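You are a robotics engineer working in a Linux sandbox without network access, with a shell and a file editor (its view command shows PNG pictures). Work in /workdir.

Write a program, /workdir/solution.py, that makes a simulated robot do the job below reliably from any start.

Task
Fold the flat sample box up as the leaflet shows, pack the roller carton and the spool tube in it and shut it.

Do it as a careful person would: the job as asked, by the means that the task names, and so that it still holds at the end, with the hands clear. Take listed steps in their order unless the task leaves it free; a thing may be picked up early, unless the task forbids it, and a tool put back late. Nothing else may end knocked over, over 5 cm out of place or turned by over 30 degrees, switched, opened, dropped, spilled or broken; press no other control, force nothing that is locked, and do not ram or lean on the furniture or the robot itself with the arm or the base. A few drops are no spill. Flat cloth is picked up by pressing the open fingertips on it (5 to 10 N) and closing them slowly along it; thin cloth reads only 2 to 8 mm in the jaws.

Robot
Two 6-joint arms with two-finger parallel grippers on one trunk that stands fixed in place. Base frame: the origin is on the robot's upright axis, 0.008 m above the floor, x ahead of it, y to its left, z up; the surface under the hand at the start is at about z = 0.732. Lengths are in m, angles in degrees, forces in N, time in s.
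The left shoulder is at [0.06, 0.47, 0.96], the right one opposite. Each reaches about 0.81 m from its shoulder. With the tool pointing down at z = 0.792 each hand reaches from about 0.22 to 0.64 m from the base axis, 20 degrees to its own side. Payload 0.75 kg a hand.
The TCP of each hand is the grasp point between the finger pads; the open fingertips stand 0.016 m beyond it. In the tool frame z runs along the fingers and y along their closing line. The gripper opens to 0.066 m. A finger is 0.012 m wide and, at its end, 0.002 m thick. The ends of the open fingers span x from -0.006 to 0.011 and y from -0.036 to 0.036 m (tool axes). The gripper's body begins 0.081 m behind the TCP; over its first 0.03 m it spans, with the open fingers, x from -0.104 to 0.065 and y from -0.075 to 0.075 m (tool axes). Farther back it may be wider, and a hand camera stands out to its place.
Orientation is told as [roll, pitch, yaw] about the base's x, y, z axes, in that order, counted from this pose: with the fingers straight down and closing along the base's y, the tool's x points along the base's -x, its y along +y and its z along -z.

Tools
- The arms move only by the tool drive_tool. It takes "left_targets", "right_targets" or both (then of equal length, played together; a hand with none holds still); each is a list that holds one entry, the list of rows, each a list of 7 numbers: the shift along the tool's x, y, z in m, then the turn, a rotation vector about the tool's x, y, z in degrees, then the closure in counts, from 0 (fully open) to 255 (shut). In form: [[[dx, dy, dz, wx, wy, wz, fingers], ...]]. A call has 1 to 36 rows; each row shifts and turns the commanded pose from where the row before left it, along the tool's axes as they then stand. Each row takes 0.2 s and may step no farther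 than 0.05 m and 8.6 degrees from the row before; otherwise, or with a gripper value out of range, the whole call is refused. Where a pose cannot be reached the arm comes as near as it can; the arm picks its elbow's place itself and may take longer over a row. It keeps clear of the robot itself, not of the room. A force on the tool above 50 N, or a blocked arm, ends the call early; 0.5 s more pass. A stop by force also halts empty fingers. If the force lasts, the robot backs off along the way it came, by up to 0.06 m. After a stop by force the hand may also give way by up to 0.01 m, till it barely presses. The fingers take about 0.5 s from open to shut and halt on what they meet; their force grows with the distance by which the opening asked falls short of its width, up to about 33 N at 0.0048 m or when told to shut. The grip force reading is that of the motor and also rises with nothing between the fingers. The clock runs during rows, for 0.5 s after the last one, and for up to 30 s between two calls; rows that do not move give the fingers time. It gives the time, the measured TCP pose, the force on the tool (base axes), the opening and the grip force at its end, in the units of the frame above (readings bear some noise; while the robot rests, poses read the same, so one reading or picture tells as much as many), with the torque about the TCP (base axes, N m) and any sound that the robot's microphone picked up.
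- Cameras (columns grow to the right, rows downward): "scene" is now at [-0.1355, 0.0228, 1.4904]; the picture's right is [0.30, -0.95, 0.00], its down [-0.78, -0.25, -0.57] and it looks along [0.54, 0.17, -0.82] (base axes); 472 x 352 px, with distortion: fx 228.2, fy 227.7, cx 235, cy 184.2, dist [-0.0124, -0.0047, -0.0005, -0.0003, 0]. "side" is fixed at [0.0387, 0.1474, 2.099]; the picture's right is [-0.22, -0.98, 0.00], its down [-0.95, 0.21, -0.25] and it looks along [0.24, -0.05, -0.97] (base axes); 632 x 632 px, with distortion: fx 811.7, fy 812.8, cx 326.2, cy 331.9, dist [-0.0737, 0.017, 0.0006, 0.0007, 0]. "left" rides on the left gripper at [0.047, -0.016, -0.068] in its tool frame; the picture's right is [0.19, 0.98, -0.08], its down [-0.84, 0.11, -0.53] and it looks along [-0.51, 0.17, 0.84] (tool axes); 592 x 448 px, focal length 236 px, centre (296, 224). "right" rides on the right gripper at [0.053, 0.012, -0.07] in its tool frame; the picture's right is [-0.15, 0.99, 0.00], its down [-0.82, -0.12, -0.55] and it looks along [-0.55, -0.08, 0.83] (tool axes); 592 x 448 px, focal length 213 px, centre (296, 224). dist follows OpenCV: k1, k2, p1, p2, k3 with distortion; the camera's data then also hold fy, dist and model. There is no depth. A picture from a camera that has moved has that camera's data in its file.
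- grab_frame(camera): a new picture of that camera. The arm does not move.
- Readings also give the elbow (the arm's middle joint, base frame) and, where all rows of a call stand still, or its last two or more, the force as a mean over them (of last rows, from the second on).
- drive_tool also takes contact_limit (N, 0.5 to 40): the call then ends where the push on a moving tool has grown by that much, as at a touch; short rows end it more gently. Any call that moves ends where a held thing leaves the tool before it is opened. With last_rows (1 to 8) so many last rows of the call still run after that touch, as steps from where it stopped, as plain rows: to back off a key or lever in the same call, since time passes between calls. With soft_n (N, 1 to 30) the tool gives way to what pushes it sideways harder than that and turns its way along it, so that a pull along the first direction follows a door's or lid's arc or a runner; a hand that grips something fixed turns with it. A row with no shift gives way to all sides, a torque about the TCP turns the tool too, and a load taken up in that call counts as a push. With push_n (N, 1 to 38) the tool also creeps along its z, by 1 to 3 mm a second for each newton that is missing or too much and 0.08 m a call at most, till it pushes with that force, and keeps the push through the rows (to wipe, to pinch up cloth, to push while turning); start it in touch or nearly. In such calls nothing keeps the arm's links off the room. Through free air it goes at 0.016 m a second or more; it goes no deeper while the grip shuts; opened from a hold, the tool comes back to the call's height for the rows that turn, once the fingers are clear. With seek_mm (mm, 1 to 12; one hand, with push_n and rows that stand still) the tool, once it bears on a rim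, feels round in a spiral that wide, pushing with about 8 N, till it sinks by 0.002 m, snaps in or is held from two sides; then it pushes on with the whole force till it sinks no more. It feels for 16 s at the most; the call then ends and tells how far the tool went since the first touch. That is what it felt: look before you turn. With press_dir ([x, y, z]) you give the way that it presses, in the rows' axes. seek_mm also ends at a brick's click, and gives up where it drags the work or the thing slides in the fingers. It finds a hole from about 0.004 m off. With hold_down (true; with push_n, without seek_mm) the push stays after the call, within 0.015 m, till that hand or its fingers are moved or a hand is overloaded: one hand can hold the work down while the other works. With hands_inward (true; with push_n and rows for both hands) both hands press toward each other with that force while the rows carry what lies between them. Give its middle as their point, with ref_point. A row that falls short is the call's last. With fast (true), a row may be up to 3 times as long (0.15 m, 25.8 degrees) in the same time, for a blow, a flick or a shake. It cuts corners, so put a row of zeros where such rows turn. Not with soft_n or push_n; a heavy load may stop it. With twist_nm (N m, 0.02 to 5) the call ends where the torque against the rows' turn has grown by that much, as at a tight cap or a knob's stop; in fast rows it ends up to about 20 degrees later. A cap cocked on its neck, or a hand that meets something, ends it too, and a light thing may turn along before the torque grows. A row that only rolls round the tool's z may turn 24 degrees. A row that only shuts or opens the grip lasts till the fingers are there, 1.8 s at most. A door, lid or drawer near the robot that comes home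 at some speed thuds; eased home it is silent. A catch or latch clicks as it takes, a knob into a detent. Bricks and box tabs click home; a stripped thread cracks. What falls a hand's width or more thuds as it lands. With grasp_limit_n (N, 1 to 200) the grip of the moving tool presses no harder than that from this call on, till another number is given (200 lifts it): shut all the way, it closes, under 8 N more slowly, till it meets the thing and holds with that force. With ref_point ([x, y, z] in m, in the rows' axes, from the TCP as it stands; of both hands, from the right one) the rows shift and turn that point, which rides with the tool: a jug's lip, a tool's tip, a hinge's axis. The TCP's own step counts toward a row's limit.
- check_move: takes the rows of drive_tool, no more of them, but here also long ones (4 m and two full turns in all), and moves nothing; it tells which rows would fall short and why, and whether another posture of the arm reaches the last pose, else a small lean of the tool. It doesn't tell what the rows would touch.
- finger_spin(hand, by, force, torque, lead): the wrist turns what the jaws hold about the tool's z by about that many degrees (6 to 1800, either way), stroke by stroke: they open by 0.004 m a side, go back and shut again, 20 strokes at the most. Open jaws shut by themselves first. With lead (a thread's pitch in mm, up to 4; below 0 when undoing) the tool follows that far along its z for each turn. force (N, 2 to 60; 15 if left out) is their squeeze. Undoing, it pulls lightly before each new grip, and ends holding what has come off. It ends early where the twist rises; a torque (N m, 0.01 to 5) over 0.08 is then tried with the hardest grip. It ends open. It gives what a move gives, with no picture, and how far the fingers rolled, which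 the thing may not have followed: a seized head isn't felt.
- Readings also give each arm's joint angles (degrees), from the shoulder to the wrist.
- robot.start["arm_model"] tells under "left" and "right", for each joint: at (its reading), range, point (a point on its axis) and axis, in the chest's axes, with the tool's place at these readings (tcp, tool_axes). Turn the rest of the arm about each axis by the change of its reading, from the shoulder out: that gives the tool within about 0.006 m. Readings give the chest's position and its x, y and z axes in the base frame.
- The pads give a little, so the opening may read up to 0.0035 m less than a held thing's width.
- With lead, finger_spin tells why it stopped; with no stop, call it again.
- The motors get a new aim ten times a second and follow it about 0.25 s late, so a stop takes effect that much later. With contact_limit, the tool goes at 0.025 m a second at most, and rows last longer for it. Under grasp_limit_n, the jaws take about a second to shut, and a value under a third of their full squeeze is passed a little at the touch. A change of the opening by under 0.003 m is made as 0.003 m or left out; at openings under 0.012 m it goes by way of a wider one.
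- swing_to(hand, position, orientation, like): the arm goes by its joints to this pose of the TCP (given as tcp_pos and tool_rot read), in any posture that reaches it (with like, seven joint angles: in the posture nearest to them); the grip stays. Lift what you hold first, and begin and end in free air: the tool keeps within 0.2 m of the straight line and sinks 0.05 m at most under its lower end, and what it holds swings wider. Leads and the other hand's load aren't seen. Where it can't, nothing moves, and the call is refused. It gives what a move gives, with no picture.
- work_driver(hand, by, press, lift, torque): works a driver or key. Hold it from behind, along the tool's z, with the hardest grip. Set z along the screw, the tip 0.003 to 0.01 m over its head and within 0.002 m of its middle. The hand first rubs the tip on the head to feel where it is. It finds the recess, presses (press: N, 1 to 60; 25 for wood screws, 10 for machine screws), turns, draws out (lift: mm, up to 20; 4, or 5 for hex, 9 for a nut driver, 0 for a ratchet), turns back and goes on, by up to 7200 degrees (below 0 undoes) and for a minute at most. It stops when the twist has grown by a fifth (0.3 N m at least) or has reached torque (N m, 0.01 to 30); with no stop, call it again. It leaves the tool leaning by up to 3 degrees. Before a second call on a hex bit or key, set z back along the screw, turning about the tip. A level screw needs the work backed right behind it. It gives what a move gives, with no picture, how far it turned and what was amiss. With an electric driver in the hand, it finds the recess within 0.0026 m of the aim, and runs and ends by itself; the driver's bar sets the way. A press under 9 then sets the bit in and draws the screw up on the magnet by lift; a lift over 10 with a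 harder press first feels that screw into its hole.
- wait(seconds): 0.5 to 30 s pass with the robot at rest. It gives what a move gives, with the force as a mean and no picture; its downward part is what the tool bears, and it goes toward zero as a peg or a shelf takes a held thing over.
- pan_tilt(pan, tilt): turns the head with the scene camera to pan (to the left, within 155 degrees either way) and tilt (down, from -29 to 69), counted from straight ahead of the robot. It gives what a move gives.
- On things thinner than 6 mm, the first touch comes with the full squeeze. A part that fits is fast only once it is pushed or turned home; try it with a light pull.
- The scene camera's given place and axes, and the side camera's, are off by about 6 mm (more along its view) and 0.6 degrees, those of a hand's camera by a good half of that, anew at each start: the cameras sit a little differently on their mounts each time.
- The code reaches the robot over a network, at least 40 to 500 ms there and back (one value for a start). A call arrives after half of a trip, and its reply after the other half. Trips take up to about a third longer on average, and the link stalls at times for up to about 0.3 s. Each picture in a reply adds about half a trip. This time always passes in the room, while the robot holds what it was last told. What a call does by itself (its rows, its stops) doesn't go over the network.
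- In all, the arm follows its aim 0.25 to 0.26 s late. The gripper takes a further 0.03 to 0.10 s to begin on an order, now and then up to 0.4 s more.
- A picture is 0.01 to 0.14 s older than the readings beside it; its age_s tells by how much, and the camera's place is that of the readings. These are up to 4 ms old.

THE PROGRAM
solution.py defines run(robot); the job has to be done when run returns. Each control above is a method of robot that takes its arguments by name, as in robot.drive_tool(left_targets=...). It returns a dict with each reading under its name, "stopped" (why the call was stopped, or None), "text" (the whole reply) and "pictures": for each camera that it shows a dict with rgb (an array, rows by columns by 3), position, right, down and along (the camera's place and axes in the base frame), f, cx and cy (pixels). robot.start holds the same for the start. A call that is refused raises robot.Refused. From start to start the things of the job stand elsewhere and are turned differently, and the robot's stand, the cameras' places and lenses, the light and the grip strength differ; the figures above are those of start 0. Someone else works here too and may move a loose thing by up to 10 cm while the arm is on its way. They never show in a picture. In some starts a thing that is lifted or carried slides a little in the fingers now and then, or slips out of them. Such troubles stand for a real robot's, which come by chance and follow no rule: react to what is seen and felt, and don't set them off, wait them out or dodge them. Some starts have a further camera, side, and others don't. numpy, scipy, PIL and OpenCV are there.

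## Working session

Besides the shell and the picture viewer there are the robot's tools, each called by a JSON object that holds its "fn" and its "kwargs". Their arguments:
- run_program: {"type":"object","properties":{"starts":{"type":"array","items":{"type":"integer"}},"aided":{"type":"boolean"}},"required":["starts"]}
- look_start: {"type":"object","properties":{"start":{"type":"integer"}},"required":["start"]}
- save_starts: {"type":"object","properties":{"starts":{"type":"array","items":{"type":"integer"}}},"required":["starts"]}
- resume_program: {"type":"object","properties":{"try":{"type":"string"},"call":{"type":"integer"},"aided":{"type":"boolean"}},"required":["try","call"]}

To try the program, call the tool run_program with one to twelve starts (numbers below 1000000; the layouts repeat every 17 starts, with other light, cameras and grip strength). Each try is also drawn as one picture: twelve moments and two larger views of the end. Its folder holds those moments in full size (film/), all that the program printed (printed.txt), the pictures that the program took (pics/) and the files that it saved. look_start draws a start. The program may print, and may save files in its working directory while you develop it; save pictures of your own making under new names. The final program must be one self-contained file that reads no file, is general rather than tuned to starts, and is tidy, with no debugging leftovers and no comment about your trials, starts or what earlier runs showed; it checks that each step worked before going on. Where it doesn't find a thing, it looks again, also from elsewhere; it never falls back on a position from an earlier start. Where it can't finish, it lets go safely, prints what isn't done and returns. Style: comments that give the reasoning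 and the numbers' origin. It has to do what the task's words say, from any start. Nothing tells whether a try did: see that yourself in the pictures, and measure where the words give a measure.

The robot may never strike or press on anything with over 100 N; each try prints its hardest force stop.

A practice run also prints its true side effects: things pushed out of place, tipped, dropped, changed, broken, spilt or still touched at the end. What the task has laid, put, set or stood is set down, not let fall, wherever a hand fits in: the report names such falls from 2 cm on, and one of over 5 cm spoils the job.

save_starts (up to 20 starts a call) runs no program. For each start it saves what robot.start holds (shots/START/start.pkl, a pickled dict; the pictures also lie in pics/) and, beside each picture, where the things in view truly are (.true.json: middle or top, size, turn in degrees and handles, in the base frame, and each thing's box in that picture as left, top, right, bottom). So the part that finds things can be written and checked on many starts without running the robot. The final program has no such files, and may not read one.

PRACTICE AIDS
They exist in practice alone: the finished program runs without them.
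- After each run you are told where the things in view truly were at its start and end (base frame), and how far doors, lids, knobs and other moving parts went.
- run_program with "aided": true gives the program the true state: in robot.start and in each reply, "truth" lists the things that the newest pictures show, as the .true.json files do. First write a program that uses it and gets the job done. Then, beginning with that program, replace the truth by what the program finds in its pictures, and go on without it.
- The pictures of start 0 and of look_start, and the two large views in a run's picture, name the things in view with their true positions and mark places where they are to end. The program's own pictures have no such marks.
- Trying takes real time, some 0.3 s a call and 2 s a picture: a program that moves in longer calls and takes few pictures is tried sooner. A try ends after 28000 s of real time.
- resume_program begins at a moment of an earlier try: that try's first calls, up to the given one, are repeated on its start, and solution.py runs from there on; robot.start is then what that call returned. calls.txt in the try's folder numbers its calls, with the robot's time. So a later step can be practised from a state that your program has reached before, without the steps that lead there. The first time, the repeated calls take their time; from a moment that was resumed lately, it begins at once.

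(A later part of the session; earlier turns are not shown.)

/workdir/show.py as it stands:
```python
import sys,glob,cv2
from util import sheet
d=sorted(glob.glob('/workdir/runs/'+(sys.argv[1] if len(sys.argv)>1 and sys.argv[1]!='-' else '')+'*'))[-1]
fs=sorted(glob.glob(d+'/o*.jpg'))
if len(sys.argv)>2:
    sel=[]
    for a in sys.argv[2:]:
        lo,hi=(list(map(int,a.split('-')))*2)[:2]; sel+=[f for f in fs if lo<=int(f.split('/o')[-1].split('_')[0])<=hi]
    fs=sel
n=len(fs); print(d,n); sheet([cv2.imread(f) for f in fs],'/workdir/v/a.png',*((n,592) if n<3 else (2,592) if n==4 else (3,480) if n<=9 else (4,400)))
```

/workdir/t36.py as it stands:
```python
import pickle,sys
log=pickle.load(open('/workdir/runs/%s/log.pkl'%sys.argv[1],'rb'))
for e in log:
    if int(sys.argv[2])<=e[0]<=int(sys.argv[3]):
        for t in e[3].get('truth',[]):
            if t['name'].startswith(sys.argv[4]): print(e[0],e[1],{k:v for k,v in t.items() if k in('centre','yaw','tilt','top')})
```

{"fn": "resume_program", "kwargs": {"try": "067_start67", "call": 382, "aided": true}}

```text
start 67: the program ran to its end; ended at 1266 s after 111 calls; force stops 0; side effects: sample carton was dropped, not set down; roller carton was let fall 5 cm into its place; picture: runs/068_start67/film.png
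truly, at the start (base frame, m): flat sample box middle [0.368, -0.004, 0.751], turned -162.0 degrees; roller carton middle [0.425, 0.213, 0.76], turned 137.0 degrees; flat sample box inside top [0.368, -0.005, 0.753], turned -162.0 degrees; spool tube middle [0.297, 0.218, 0.761], turned -178.0 degrees; flat sample box back wall middle [0.398, -0.097, 0.751], turned to -0.0 degrees (shut 90.0, open 0.0); flat sample box right side middle [0.262, -0.038, 0.751], turned to 0.0 degrees (shut 90.0, open 0.0); flat sample box right back ear middle [0.292, -0.131, 0.751], turned to 0.0 degrees (shut 90.0, open 0.0); flat sample box front wall middle [0.337, 0.09, 0.751], turned to -0.0 degrees (shut 90.0, open 0.0); flat sample box left side middle [0.473, 0.03, 0.751], turned to 0.0 degrees (shut 90.0, open 0.0); flat sample box left back ear middle [0.503, -0.063, 0.751], turned to 0.0 degrees (shut 90.0, open 0.0); flat sample box right front ear middle [0.232, 0.058, 0.751], turned to -0.0 degrees (shut 90.0, open 0.0); flat sample box lid middle [0.426, -0.186, 0.751], turned to 0.0 degrees (shut 90.0, open 0.0); flat sample box wall top middle [0.329, 0.116, 0.751], turned to -0.0 degrees (shut 90.0, open 0.0); flat sample box right lid wing middle [0.332, -0.219, 0.751], turned to 0.0 degrees (shut 90.0, open 0.0); flat sample box inner wall middle [0.321, 0.142, 0.751], turned to 0.0 degrees (shut 90.0, open 0.0); flat sample box left front ear middle [0.442, 0.125, 0.751], turned to -0.0 degrees (shut 90.0, open 0.0)
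truly, at the end (base frame, m): flat sample box middle [0.384, -0.003, 0.751], turned 176.0 degrees; roller carton middle [0.381, 0.04, 0.776], turned -177.0 degrees; flat sample box inside top [0.384, -0.005, 0.753], turned 176.0 degrees; spool tube middle [0.318, 0.307, 0.761], turned -148.0 degrees; flat sample box lid flap middle [0.369, -0.209, 0.901], turned to 50.0 degrees (shut 90.0, open 0.0); flat sample box right lid wing middle [0.286, -0.146, 0.847], turned to 72.4 degrees (shut 90.0, open 0.0); flat sample box lid middle [0.373, -0.162, 0.832], turned to 3.5 degrees (shut 90.0, open 0.0); flat sample box left lid wing middle [0.461, -0.158, 0.847], turned to 72.6 degrees (shut 90.0, open 0.0); flat sample box right back ear middle [0.319, -0.072, 0.776], turned to 86.0 degrees (shut 90.0, open 0.0); flat sample box back wall middle [0.377, -0.095, 0.768], turned to 41.6 degrees (shut 90.0, open 0.0); flat sample box right side middle [0.297, 0.003, 0.776], turned to 89.7 degrees (shut 90.0, open 0.0); flat sample box left back ear middle [0.438, -0.08, 0.775], turned to 86.4 degrees (shut 90.0, open 0.0); flat sample box right front ear middle [0.331, 0.071, 0.776], turned to 89.6 degrees (shut 90.0, open 0.0)
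truly, parts that move: flat sample box back wall turns from 90 (shut) to 0 (open) degrees: -0 at the start, -1.2 to 90.6 on the way, 41.6 at the end; flat sample box right side turns from 90 (shut) to 0 (open) degrees: 0 at the start, 0 to 129 on the way, 89.7 at the end; flat sample box right back ear turns from 90 (shut) to 0 (open) degrees: 0 at the start, 0 to 145 on the way, 86 at the end; flat sample box front wall turns from 90 (shut) to 0 (open) degrees: -0 at the start, -0.8 to 91.3 on the way, 89.4 at the end; flat sample box left side turns from 90 (shut) to 0 (open) degrees: 0 at the start, 0 to 126.7 on the way, 90.2 at the end; flat sample box left back ear turns from 90 (shut) to 0 (open) degrees: 0 at the start, -0.8 to 144.9 on the way, 86.4 at the end; flat sample box right front ear turns from 90 (shut) to 0 (open) degrees: -0 at the start, -0 to 145 on the way, 89.6 at the end; flat sample box lid turns from 90 (shut) to 0 (open) degrees: 0 at the start, -0.2 to 16 on the way, 3.5 at the end
EXC
```

```bash
cd /workdir && cat runs/068_start67/out.txt | grep -v "^   fit" | cut -c1-170 | head -60; python3 t36.py 068_start67 380 520 roller | awk 'NR%6==0' | head -20; python3 show.py 068 392-410
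```

```text
restored 382 10 0.0004
STEP 10 pack the roller carton
  plan carry the roller carton left (1, 0, 0, 0) 0 0 | card=12 0s
383 dr t909 L b[94.6 331.4 91.2] e[0.4 -0.6 -3.9] F[4.6 -1.3 -0.8] w65.0 box [385 3 751] -4 t0 back=42 be-=86 flap=50 front=89 fe+=90 fe-=90 inner=89 lid=4 side+=90 top=9
  item 384 rolle left 1.00 [1.5 -4.7] -0
385 dr t912 L b[90.9 331.8 30.8] e[1.1 0.6 -1.7] F[0.7 -0.0 1.4] w65.0   
  item 386 rolle left 1.00 [1.6 -5.1] -0
387 dr t914 L b[91.1 330.8 3.0] e[1.2 -0.0 -1.5] F[1.1 0.4 2.1] w65.0   
388 dr t918 L b[89.6 330.9 0.7] e[-0.4 0.2 -3.8] F[-0.5 0.3 1.8] w45.5   
389 dr t920 L b[89.5 331.0 62.2] e[-0.5 0.3 -6.3] F[0.5 0.1 -3.5] w45.5   
390 dr t925 L b[-2.8 58.1 65.9] e[-2.8 0.1 -2.6] F[-2.9 4.3 -2.6] w45.5  be+=86 side-=90 
391 dr t926 L b[-2.6 58.3 66.0] e[-2.6 0.3 -2.5] F[-2.2 2.5 0.2] w57.8 box [384 -3 751] -4 t0  
393 dr t928 L b[-1.4 57.1 87.0] e[-1.4 -0.9 -1.5] F[0.6 -0.3 -1.5] w57.8   
394 dr t933 L b[-0.6 56.5 89.5] e[-0.6 -1.5 1.0] F[0.2 -0.5 -1.8] w0.0   
MISHAP 395 the held thing left the tool (test) @ pack>carry>drop_move
396 dr t936 L b[-1.3 56.8 157.0] e[-1.3 -1.2 -1.5] F[-0.4 -1.5 -2.3] w24.1   
397 sw t937 L b[-3.9 59.5 163.1] e[-3.9 1.5 4.6] F[-2.3 1.6 -0.9] w24.1   
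398 sw t939 L b[-143.6 449.3 225.1] e[-143.6 391.3 46.6] F[1.3 0.0 1.8] w24.1   
399 dr t943 L b[-2.9 28.7 254.1] e[0.1 -1.1 3.4] F[-4.2 3.8 -1.6] w66.0   
  plan carry the roller carton left (1, 0, 0, 0) 0 3.142 | card=11 0s
402 dr t951 L b[2.9 61.9 96.8] e[0.2 0.7 -0.7] F[0.0 -0.5 1.1] w66.0   
  item 403 rolle left False [6.9 15.4] -8
404 dr t956 L b[-141.7 455.1 226.9] e[-2.0 -1.1 -1.2] F[2.2 -0.2 0.2] w66.0   
  item 405 rolle scene 0.92 [32.0 -1.2] -3
  plan carry the roller carton left (-1, 0, 0, 0) 0 0 | card=6 0s
406 dr t963 L b[20.7 47.1 98.2] e[-1.6 0.7 0.7] F[-3.2 3.2 0.2] w66.0   
  item 407 rolle left False [32.0 -1.2] -3
408 dr t970 L b[-138.6 456.3 226.7] e[1.1 0.1 -1.4] F[2.3 0.1 0.1] w66.0   
  item 409 rolle scene 0.92 [32.0 -1.2] -3
  plan carry the roller carton left (-1, 0, 0, 0) 0 0 | card=6 0s
410 dr t977 L b[21.6 46.2 98.1] e[-0.7 -0.1 0.6] F[-2.1 2.2 0.1] w66.0   
  item 411 rolle left False [32.0 -1.2] -3
412 dr t984 L b[-138.5 457.1 227.1] e[1.2 0.9 -1.0] F[2.2 -0.2 0.2] w66.0   
  item 413 rolle scene 0.92 [32.0 -1.2] -3
  plan carry the roller carton left (-1, 0, 0, 0) 0 0 | card=6 0s
414 dr t992 L b[20.5 48.3 99.3] e[-1.7 1.9 1.8] F[-3.8 3.3 0.2] w66.0   
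  item 415 rolle left False [32.0 -1.2] -3
416 dr t999 L b[-138.9 458.3 226.3] e[0.8 2.1 -1.8] F[2.5 0.2 0.7] w66.0   
  item 417 rolle scene 0.95 [17.0 -1.2] -3
MISHAP 417 the roller carton is not where it was @ pack>carry
418 dr t1003 L b[-3.9 30.4 251.4] e[-1.6 0.5 2.8] F[-3.9 3.7 -1.9] w66.0   
  plan carry the roller carton left (-1, 0, 0, 0) 0 0 | card=3 0s
421 dr t1016 L b[8.3 46.5 98.3] e[0.7 1.6 0.8] F[0.1 -0.2 1.5] w66.0   
  item 422 rolle left False [17.0 -1.2] -3
423 dr t1023 L b[-139.3 456.4 226.4] e[-0.3 0.4 -1.8] F[2.5 -0.3 0.3] w66.0   
  item 424 rolle scene 0.97 [17.0 -1.2] -3
  plan carry the roller carton left (-1, 0, 0, 0) 0 0 | card=3 0s
425 dr t1030 L b[7.0 46.3 99.4] e[-0.6 1.3 1.9] F[-3.3 3.0 0.0] w66.0   
  item 426 rolle left False [17.0 -1.2] -3
427 dr t1037 L b[-139.0 456.4 227.4] e[-0.0 0.3 -0.8] F[2.8 -0.5 0.2] w66.0   
  item 428 rolle scene 0.95 [17.0 -1.2] -2
  plan carry the roller carton left (-1, 0, 0, 0) 0 0 | card=3 0s
429 dr t1044 L b[8.7 43.7 99.7] e[1.1 -1.2 2.2] F[-3.4 3.9 -0.4] w66.0   
  item 430 rolle left False [17.0 -1.2] -2
431 dr t1051 L b[-139.0 457.3 227.0] e[0.0 1.2 -1.2] F[2.1 -0.2 0.5] w66.0   
  item 432 rolle scene 0.97 [17.0 -1.2] -3
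  plan carry the roller carton left (-1, 0, 0, 0) 0 0 | card=3 0s
433 dr t1058 L b[7.5 45.1 99.7] e[-0.1 0.2 2.2] F[-3.4 3.5 0.2] w66.0   
  item 434 rolle left False [17.0 -1.2] -3
435 dr t1066 L b[-137.8 456.8 227.6] e[1.2 0.8 -0.6] F[2.2 -0.1 0.2] w66.0   
388 drive_tool {'centre': [0.497, 0.326, 0.76], 'yaw': -179.0, 'tilt': 0}
394 drive_tool {'centre': [0.381, 0.04, 0.776], 'yaw': -177.0, 'tilt': 90}
400 grab_frame {'centre': [0.381, 0.04, 0.776], 'yaw': -177.0, 'tilt': 90}
406 drive_tool {'centre': [0.381, 0.04, 0.776], 'yaw': -177.0, 'tilt': 90}
412 drive_tool {'centre': [0.381, 0.04, 0.776], 'yaw': -177.0, 'tilt': 90}
418 drive_tool {'centre': [0.381, 0.04, 0.776], 'yaw': -177.0, 'tilt': 90}
424 grab_frame {'centre': [0.381, 0.04, 0.776], 'yaw': -177.0, 'tilt': 90}
430 grab_frame {'centre': [0.381, 0.04, 0.776], 'yaw': -177.0, 'tilt': 90}
436 grab_frame {'centre': [0.381, 0.04, 0.776], 'yaw': -177.0, 'tilt': 90}
442 drive_tool {'centre': [0.381, 0.04, 0.776], 'yaw': -177.0, 'tilt': 90}
448 drive_tool {'centre': [0.381, 0.04, 0.776], 'yaw': -177.0, 'tilt': 90}
454 drive_tool {'centre': [0.381, 0.04, 0.776], 'yaw': -177.0, 'tilt': 90}
460 grab_frame {'centre': [0.381, 0.04, 0.776], 'yaw': -177.0, 'tilt': 90}
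466 grab_frame {'centre': [0.381, 0.04, 0.776], 'yaw': -177.0, 'tilt': 90}
472 grab_frame {'centre': [0.381, 0.04, 0.776], 'yaw': -177.0, 'tilt': 90}
478 drive_tool {'centre': [0.381, 0.04, 0.776], 'yaw': -177.0, 'tilt': 90}
484 drive_tool {'centre': [0.381, 0.04, 0.776], 'yaw': -177.0, 'tilt': 90}
490 drive_tool {'centre': [0.381, 0.04, 0.776], 'yaw': -177.0, 'tilt': 90}
/workdir/runs/068_start67 8
```

View /workdir/v/a.png

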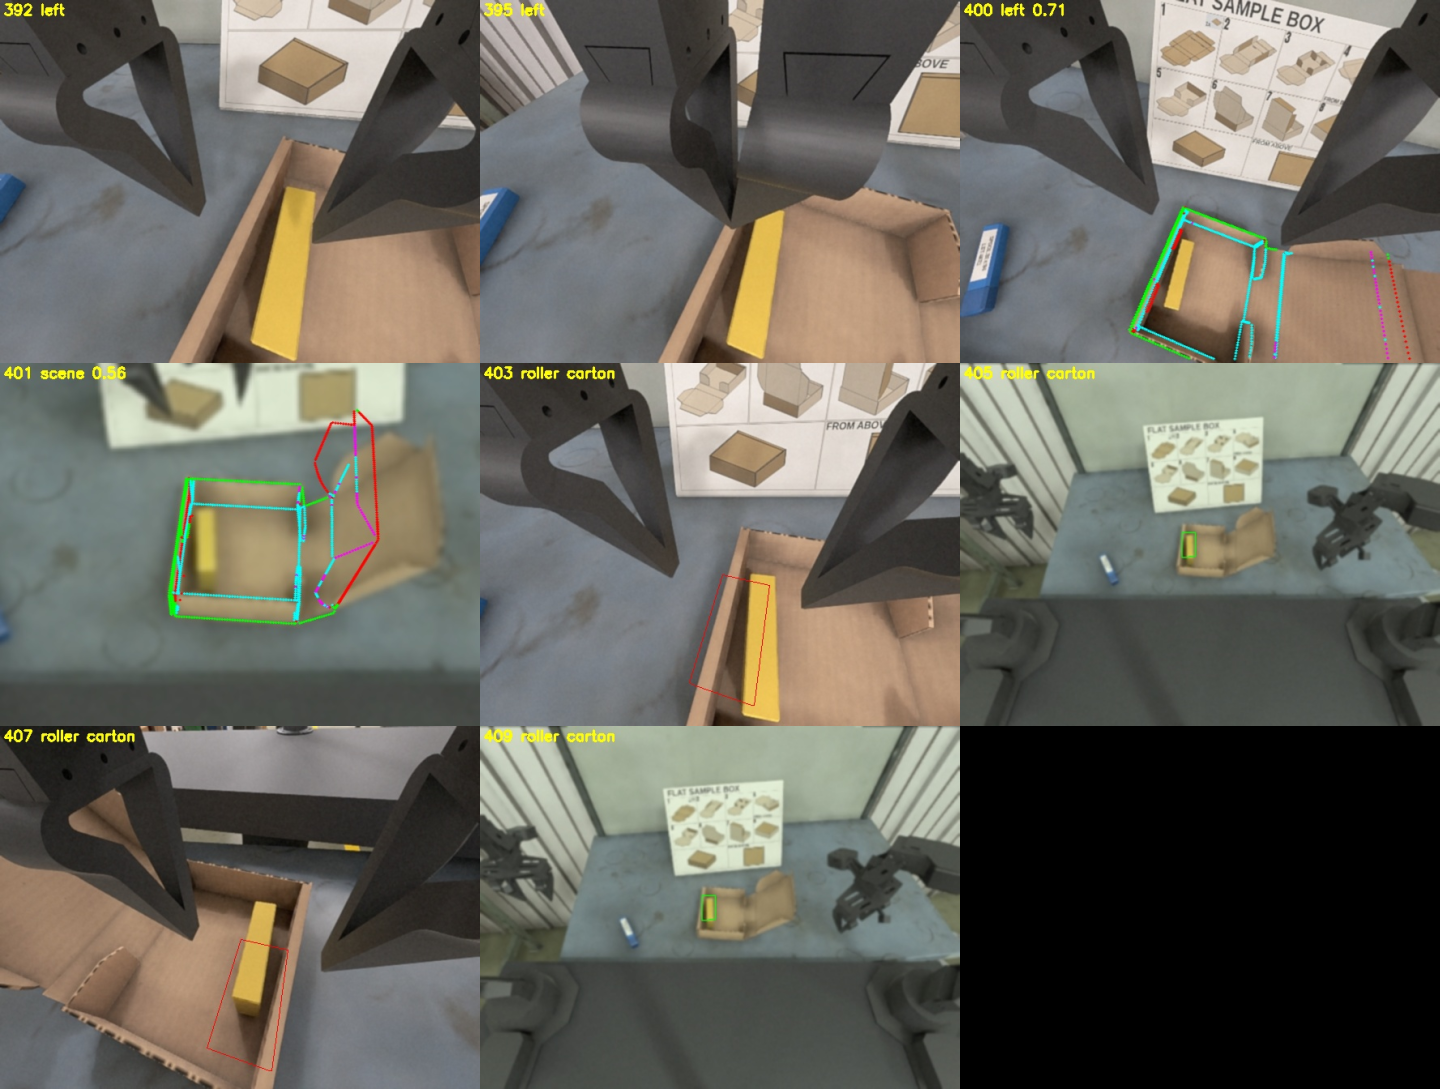

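```bash
cd /workdir && sed -n 120,249p src/a_geom.py; grep -n "def bear_down" -A22 src/f_fold.py; grep -n "def press" -A6 src/f_fold.py; ls runs/068_start67/pics | head -5; python3 -c "
import cv2,glob
f=sorted(glob.glob('runs/068_start67/pics/*left*.png'))
im=cv2.imread(f[3])[::-1,::-1]; cv2.imwrite('v/b.png',cv2.resize(im[0:260,200:520],None,fx=3,fy=3,interpolation=cv2.INTER_CUBIC))"
```

```text
def finger_end(side, opening):
    """The corners of a finger's last 30 mm, fitted to its outline in the hands' own cameras."""
    corners = np.vstack([brick((-1.8, 8.6), (0, side * 1.3), (0,)),
                         brick((-10.3, 15), (side * 2.2, side * 13.9), (-30,))])
    return corners + [0, side * opening / 2, 0]


def hand_parts(opening):
    """Corners of the hand's convex parts, from the fingertips in tool axes, as measured in
    pictures of one hand taken by the other: two tapered fingers and their roots, the rail, the
    housing on -x, the camera bracket on +x, and the wrist."""
    parts = []
    for side in (1, -1):
        place = np.array([0, side * opening / 2, 0])
        knee = brick((-17, 23), (side * 3.5, side * 21), (-50,)) + place
        root = brick((-24, 30), (side * 5, side * 24), (-58, -92)) + place
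        parts += [np.vstack([finger_end(side, opening), knee]), np.vstack([knee, root])]
    return parts + [brick((-27, 30), (-76, 76), (-92, -127)),
                    brick((-105, -25), (-23, 23), (-105, -155)),
                    brick((25, 66), (-12, 12), (-92, -112)),
                    brick((-30, 30), (-36, 36), (-125, -240))]


# ---------------------------------------------------------------- the blank

CARD = 0.003


def both(half):
    return half + [(-x, y) for x, y in half[::-1]]


def cut_blank():
    """The panels: parent, a point of the crease, the way out from it, and the outline, in mm
    from the middle of the bottom. Measured on stacked pictures of the flat blank. The rolled
    front wall lies toward +y, the lid toward -y; "+" and "-" name the two sides along x."""
    panels = {
        "bottom": (None, (0, 0), (0, 0), both([(86.5, -74.1), (86.5, 74.1)])),
        "front": ("bottom", (0, 74.1), (0, 1),
                  both([(86.5, 74.1), (88, 80), (88, 122.4), (84, 122.4)])),
        "top": ("front", (0, 122.4), (0, 1), both([(84, 122.4), (83.6, 129)])),
        "inner": ("top", (0, 129), (0, 1), both([(83.6, 129), (80.7, 175.3), (65, 175.3),
                                                 (63, 178.3), (32, 178.3), (30, 175.3)])),
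        "back": ("bottom", (0, -74.1), (0, -1),
                 both([(81.7, -122.4), (86.5, -122.4), (86.5, -74.1)])),
        "lid": ("back", (0, -122.4), (0, -1), both([(76.5, -260.3), (81.7, -260.3), (81.7, -253.3),
                                                    (81.7, -129.5), (81.7, -122.4)])),
        "flap": ("lid", (0, -260.3), (0, -1), both([(65, -300), (76.5, -260.3)])),
    }
    for s, tag in ((1, "+"), (-1, "-")):
        def side(outline):
            return [(s * x, y) for x, y in outline][::s]
        panels["side" + tag] = ("bottom", (s * 86.5, 0), (s, 0), side(
            [(86.5, -71), (133, -71), (134.7, -71), (134.7, 71), (133, 71), (86.5, 71)]))
        panels["front ear" + tag] = ("side" + tag, (s * 111.5, 71), (0, 1), side(
            [(90, 71), (133, 71), (133, 111), (123, 131), (90, 131)]))
        panels["back ear" + tag] = ("side" + tag, (s * 111.5, -71), (0, -1), side(
            [(90, -126.3), (123, -126.3), (133, -107), (133, -71), (90, -71)]))
        panels["wing" + tag] = ("lid", (s * 81.7, -191.3), (s, 0), side(
            [(81.7, -253.3), (122, -239), (122, -173.5), (114, -159), (106, -147), (98, -138),
             (90, -131.5), (81.7, -129.5)]))
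    return {name: (parent, np.array([*at, 0]) * MM, np.array([*out, 0.0]), np.array(outline) * MM)
            for name, (parent, at, out, outline) in panels.items()}


PANELS = cut_blank()
NAMES = list(PANELS)
CREASES = NAMES[1:]
SLOTS = [np.array([(x, 65.3), (x, 70), (x + 37, 70), (x + 37, 65.3)]) * MM for x in (-66, 29)]


def hangs_on(panel, crease):
    while panel is not None and panel != crease:
        panel = PANELS[panel][0]
    return panel is not None


HANGS = np.array([[hangs_on(p, c) for c in CREASES] for p in NAMES])


def folded(angles, origin=np.zeros(3), axes=np.eye(3)):
    """For each panel, (R, t) that takes a point of the flat blank to its place at these
    crease angles (radians, by name)."""
    frames = {"bottom": (axes, origin)}
    for name in CREASES:
        parent, at, out, _ = PANELS[name]
        R, t = frames[parent]
        turn = rot(np.array([out[1], -out[0], 0]) * angles.get(name, 0.0))
        frames[name] = (R @ turn, t + R @ (at - turn @ at))
    return frames


def panel_map():
    """The flat blank as a picture of panel numbers, 2 px a mm, with the origin at (300, 640)."""
    picture = np.full((1040, 600), 255, np.uint8)
    shapes = [(i, PANELS[n][3]) for i, n in enumerate(NAMES)] + [(255, slot) for slot in SLOTS]
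    for number, outline in shapes:
        cv2.fillPoly(picture, [np.round(outline * 2000 + [300, 640]).astype(np.int32)], number)
    return picture


PANEL_MAP = panel_map()


def panel_at(x, y):
    column = np.clip(np.nan_to_num(x) * 2000 + 300.5, 0, 599).astype(int)
    row = np.clip(np.nan_to_num(y) * 2000 + 640.5, 0, 1039).astype(int)
    return PANEL_MAP[row, column]


def edge_samples():
    """Points every 3 mm along all outlines: place, outward normal, panel, and the number of
    the crease that they lie on (-1 on a cut edge)."""
    rows = []
    shapes = [(i, PANELS[n][3]) for i, n in enumerate(NAMES) if i] + [(0, s) for s in SLOTS]
    for number, outline in shapes:
        for a, b in zip(outline, np.roll(outline, -1, 0)):
            count = int(np.linalg.norm(b - a) / (3 * MM) + 0.4)
            along = unit(b - a)
            out = np.array([along[1], -along[0]])
            for k in range(count):
                p = a + (b - a) * (k + 0.5) / count
                other = int(panel_at(*(p + 1.0 * MM * out)))
                crease = -1 if other in (255, number) else max(other, number) - 1
                rows.append([*p, 0, *out, 0, number, crease])
    rows = np.array(rows)
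    return rows[:, :3], rows[:, 3:6], rows[:, 6].astype(int), rows[:, 7].astype(int)


EDGE_POINT, EDGE_NORMAL, EDGE_PANEL, EDGE_CREASE = edge_samples()
133:    def bear_down(self, hand, pose, newtons):
134-        self.move(0.05, **{hand: [pose.but(5 * MM * EZ)] + [pose.but(push=press(k * newtons)) for k in (0, 0.3, 0.6, 1)]})
135-
136-    def lever(self, x, sides):
137-        """One stroke at a side that lies too flat for a finger to get under it. One finger pins
138-        the bottom 12 mm from the crease, the other squeezes the side's cut edge, and the hand
139-        tilts inward, so no net force shoves the light blank."""
140-        def span(side):
141-            return (12 + 48 * math.cos(self.est.angle(side) * DEG)) * MM
142-
143-        def pose(side, flip, along, lean, tilt, width, height=0, inset=12):
144-            _, at, out, _ = PANELS[side]
145-            hinge = np.cross(out, EZ)
146-            axes = rot(tilt * DEG * hinge) @ rot(lean * DEG * out) @ aimed(-EZ, flip * out)
147-            height += 1.5 + 5 * abs(math.sin(lean * DEG))
148-            return on_panel(self.est.frames()["bottom"], at / MM - inset * out + along * hinge + height * EZ, axes, width, -flip)
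149-
150-        def path(_, top, side, *hold):
151-            return [(pose(side, *hold, tilt, OPEN if tilt < 0 else span(side) - 2 * MM),
152-                     self.shape(**{side: self.est.angle(side) + max(tilt, 0)})) for tilt in (-3, top / 2, top)]
153-
154-        def dislike(hand, top, side, flip, along, lean):
155-            return ((40 - top) / 20 + abs(along) / 500 + abs(lean) / (40 if self.est.angle(side) < 8 else 200)
16:def press(newtons):
17-    return (0, 0, -newtons)
18-
19-
20-def carried(pose, here, there):
21-    """The pose of a hand that goes with the box from one place to another."""
22-    turn = rz(there[2] - here[2])
--
566:    def press_front(self):
567-        """Presses on the rolled wall's top, so that the tabs are fully home."""
568-        def pose(_, flip, lean):
569-            return on_panel(self.est.frames()["bottom"], (0, 70.8, 50), rx(lean * DEG) @ aimed(-EZ, flip * EX), 0.05)
570-        self.take_turn("left")
571-        way = self.choose("press the front wall", itertools.product(["left"], FLIPS, (0, -10)),
572-                          lambda *way: [(pose(*way), self.shape())], NAMES, dislike=lambda _, flip, lean: -lean / 50)
437_left.json
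437_left.png
439_left.json
439_left.png
446_left.json
```

View /workdir/start0/pics/000_right.png

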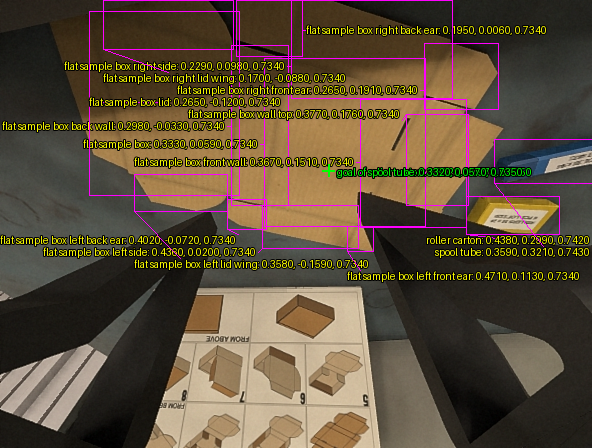

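```bash
cd /workdir && sed -n 1,134p src/f_fold.py; grep -n "def take_side" -A52 src/f_fold.py; cat ed.py
```

```text
# ---------------------------------------------------------------- folding

SIDES = ((1, "+"), (-1, "-"))
FLIPS = (1, -1)          # the two ways round in which a hand can take the same hold
KEEPS = 0.58             # the share of a bend that a crease keeps, when it is held for some seconds
# How far ahead the box lies: the far side is in reach only when the box is near, and the hand
# clears the robot's deck at the near side only when the box is far.
NEAR, MIDWAY, FAR = 0.32, 0.355, 0.385
OVERBEND = 130           # degrees, so that a side stays at about 75
EAR_BEND = 145           # an ear must stay near square, or its lower corner catches on the wall
WING_BEND = 126          # a wing must stay short of square, as its spring holds the lid shut


def press(newtons):
    return (0, 0, -newtons)


def carried(pose, here, there):
    """The pose of a hand that goes with the box from one place to another."""
    turn = rz(there[2] - here[2])
    return Pose([*there[:2], 0] + turn @ (pose.tip - [*here[:2], 0]), turn @ pose.axes, pose.opening, turn @ pose.push)


class Folder(Surveyor):
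    """The leaflet's steps. Each goes by the crease angles as last seen, so it can be tried again."""

    def __init__(self, robot):
        super().__init__(robot)
        self.aside, self.slips, self.misses, self.overbent = 0.0, 0, 0, []

    def require(self, **least):
        for crease, degrees in least.items():
            if self.est.angle(crease) < degrees:
                raise Stuck(f"the {crease} stays at {self.est.angle(crease):.0f} degrees")

    def rolled(self):
        return self.est.angle("top") + self.est.angle("inner")

    def shape(self, place=None, **degrees):
        """The panels' frames as they are, but for these creases and, if given, the box's place."""
        angles = {**self.est.angles(), **{c: a * DEG for c, a in degrees.items()}}
        x, y, yaw = self.place() if place is None else place
        return folded(angles, np.array([x, y, self.bench() + CARD / 2]), rz(yaw))

    def raised_sides(self):
        """Those that are steep enough for a finger to get under them."""
        return [side for side in ("side+", "side-") if self.est.angle(side) > 27]

    def station(self, x, yaw=0):
        """Where the box is worked on: between the shoulders, this far ahead."""
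        return np.array([x, self.aside, yaw * DEG])

    def choose_station(self):
        """Square before the robot, or as little aside as keeps the blank 20 mm off the leaflet."""
        def room(aside):
            return min(from_solid(self.obstacles["leaflet"], placed(EDGE_POINT, (FAR, aside, 0), self.bench())).min(), 0.02)
        self.aside = max(np.arange(-8, 9) * 0.005, key=lambda aside: room(aside) - abs(aside) / 4)

    def pinch(self, hand, pose):
        self.move(0.05, rest=4, grasp_limit_n=HARD, **{hand: [pose, pose.but(opening=SHUT)]})
        if not 0.8 * MM < self.est.opening[hand] < CARD + 3 * MM:
            raise Stuck("the fingers have missed the card")

    def slide(self, hand, place):
        """Takes the box, which this hand has by a side, to (x, y, yaw). That side is lifted a
        little, as the soft arm would trail far behind if it pressed the card on the bench."""
        here, pose = self.place(), self.aim(hand).but()
        if not np.allclose(place, here):
            way = [carried(pose, here, at).but(2 * MM * EZ) for at in np.linspace(here, place, 5)]
            self.move(0.06, rest=1, **{hand: way + [carried(pose, here, place)]})
            self.est.x[self.est.at["place"]] = place + self.lag(hand) * [1, 1, 0]
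            self.est.loosen_box(2.5 + np.linalg.norm(self.lag(hand)[:2]) / MM)

    def tipped(self, pose, y, degrees, place=None):
        """The pose of a hand that goes with the box as that tips about a line across it at y (mm)."""
        R, t = self.shape(place)["bottom"]
        turn, pivot = rot(degrees * DEG * R[:, 0]), t + y * MM * R[:, 1]
        return Pose(pivot + turn @ (pose.tip - pivot), turn @ pose.axes, pose.opening)

    def bring(self, place, slack=1.0):
        """Fetches the box to (x, y, yaw) by a side, as nearly as there is room for."""
        for wider in (1, 2, 3):
            if (abs(wrap(place - self.place())) < max(slack, wider) * np.array([0.008, 0.011, 3 * DEG])).all():
                return
            for hand in HANDS:
                if self.aim(hand).push.any():
                    self.withdraw(hand, 0.07)
            angles = {side: self.est.angle(side) for side in self.raised_sides()}
            try:
                hand, _, goal = self.take_side(angles, HANDS, place)
            except Cramped:
                return
            self.slide(hand, goal)
            self.withdraw(hand, opening=0.04)
            for side, angle in angles.items():
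                self.est.expect(side, angle, 3)
            self.inspect(hand)

    def best_place(self, x, options, path_of, touched, dislike=None, trouble=0.0, **holds):
        """Where, near the station x, a step has the most room, and so has a hand that holds the
        box at the pose given for it. The box may stay where it is if that adds less risk than
        the trouble of moving it."""
        here, least = self.place(), 1e9

        def ease(place, start=self.station(x)):
            nonlocal least
            self.est.x[self.est.at["place"]] = place
            card = card_points(self.est.frames())
            gaps = [from_solid(planes, card).min() for planes in self.obstacles.values()]
            gaps.append(0.035 - self.off_bench(card[CARD_PANEL == 0]).max())
            cost = 3 * np.linalg.norm((place - start) * [1, 1, 0.25]) + np.exp(-np.array(gaps) / (6 * MM)).sum()
            cost += sum(self.risk(hand, [(carried(pose, here, place), self.est.frames())], NAMES) for hand, pose in holds.items())
            cost += self.safest(options, path_of, touched, (), dislike, least + trouble + 0.01 - cost)[1]
            least = min(least, cost)
            return -cost
        steps = np.array([0.012, 0.012, 4 * DEG])
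        place, best = climb(ease, self.station(x), steps, 1)
        if best < -1:
            # Between the deck and the leaflet, the best place may lie beyond worse ones.
            around = self.station(x) + np.array(list(itertools.product((-4, -2, 0, 2), (-2.5, 0, 2.5), (-2.5, 0, 2.5)))) * steps
            place, best = climb(ease, max([place, *around], key=ease), steps, 1)
        return here if ease(here, here) > best - trouble else place

    def arrange(self, what, x, options, path_of, touched, dislike=None):
        """Chooses a way of doing a step, after moving the box if that is worth it."""
        options = list(options)
        if self.raised_sides() and self.safest(options, path_of, touched, (), dislike, 0.5)[0] is None:
            self.bring(self.best_place(x, options, path_of, touched, dislike, trouble=0.4))
        return self.choose(what, options, path_of, touched, (), dislike)

    def bear_down(self, hand, pose, newtons):
        self.move(0.05, **{hand: [pose.but(5 * MM * EZ)] + [pose.but(push=press(k * newtons)) for k in (0, 0.3, 0.6, 1)]})
200:    def take_side(self, sides, hands, goal, bend=90, partners=(), places=(-40, -20, 0, 20, 40), tip=(0, 0), **later):
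201-        """Squeezes a half-raised side upright between the fingers, in a way that leaves room to
202-        bend it on, to slide the box to the goal, and to tip it or to set later crease angles there. Gives
203-        the hand, its pose for any angle of the side, and how far it can take the box."""
204-        def astride(side, *hold):
205-            outward = 0.024 * math.cos(self.est.angle(side) * DEG)
206-            return pose(side, *hold, 90, 0.024 + 1.8 * outward).but(
207-                self.est.box_pose()[1] @ PANELS[side][2] * outward - 0.6 * outward * EZ)
208-
209-        def path(_, share, side, *hold):
210-            there = here + share * miss
211-            stops = [(here, 90), (here, bend), ((here + there) / 2, 90), (there, 90)]
212-            return ([(astride(side, *hold), self.shape())]
213-                    + [(pose(side, *hold, angle, CARD, at), self.shape(at, **{side: angle})) for at, angle in stops]
214-                    + [(self.tipped(pose(side, *hold, 90, CARD, there), *tip, there), self.shape(there, **{side: 90}, **later))])
215-
216-        def dislike(hand, share, side, flip, along, lean):
217-            return 1.5 * (1 - share) + abs(along) / 300 + abs(lean) / 300 + 0.2 * (hand != self.busy)
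218-        pose, here, miss = self.on_side, self.place(), wrap(goal - self.place())
219-        hand, share, *hold = self.choose(
220-            "take a side", itertools.product(hands, (1, 0.6, 0.3), sides, FLIPS, places, (0, -10, 10, -20, 20, -30, 30, -45, 45)),
221-            path, ("bottom", *sides), partners, dislike)
222-        self.take_turn(hand)
223-        self.travel(hand, astride(*hold).but((self.bench() + 0.073 - pose(*hold).tip[2]) * EZ))
224-        self.look(hand)
225-        self.move(0.05, **{hand: astride(*hold)})
226-        self.move(0.025, rest=3, **{hand: pose(*hold, 90)})
227-        self.est.expect(hold[0], 88, 6)
228-        if not 0.8 * MM < self.est.opening[hand] < 13 * MM:
229-            raise Stuck("the fingers have missed a side")
230-        return hand, functools.partial(pose, *hold), here + share * miss
231-
232-    def raise_side(self, to_do):
233-        """Levers up a side, whichever has more room, until it can be pinched and overbent. The
234-        first is done where the blank lies; from then on it is a handle to move the blank by."""
235-        for _ in range(12):
236-            low = [side for side in ("side+", "side-") if self.est.angle(side) < (45 if side in self.overbent else 62)]
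237-            if len(low) < to_do:
238-                return
239-            side = max(low, key=lambda side: (side not in self.overbent, self.est.angle(side)))
240-            x, next_x = (NEAR, FAR) if side == "side+" else (FAR, NEAR)
241-            if side not in self.raised_sides():
242-                self.lever(x, low if max(map(self.est.angle, low)) < 8 else [side])
243-                continue
244-            hand, pose, goal = self.take_side([side], HANDS, self.station(next_x if len(low) > 1 else MIDWAY), OVERBEND)
245-            self.move(0.05, **{hand: [pose(110), pose(OVERBEND)]})
246-            self.call("wait", seconds=7)
247-            self.overbent.append(side)
248-            self.move(0.05, **{hand: [pose(110), pose(90)]})
249-            self.slide(hand, goal)
250-            self.est.expect(side, KEEPS * OVERBEND, 8)
251-            self.withdraw(hand, opening=0.045)
252-            self.inspect(hand)
def sub(f,a,b):
    f='/workdir/'+{'a':'src/a_geom.py','b':'src/b_vision.py','c':'src/c_motion.py','d':'src/d_plan.py','e':'src/e_look.py','f':'src/f_fold.py','g':'src/g_pack.py'}.get(f,f)
    s=open(f).read(); assert s.count(a)==1,(f,s.count(a),a); open(f,'w').write(s.replace(a,b))
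def between(f,a,b,new):
    p='/workdir/'+{'d':'src/d_plan.py','e':'src/e_look.py','f':'src/f_fold.py','g':'src/g_pack.py','c':'src/c_motion.py','b':'src/b_vision.py'}[f]; s=open(p).read(); assert s.count(a)==1,a; i=s.index(a); j=s.index(b,i); open(p,'w').write(s[:i]+new+s[j:])
```

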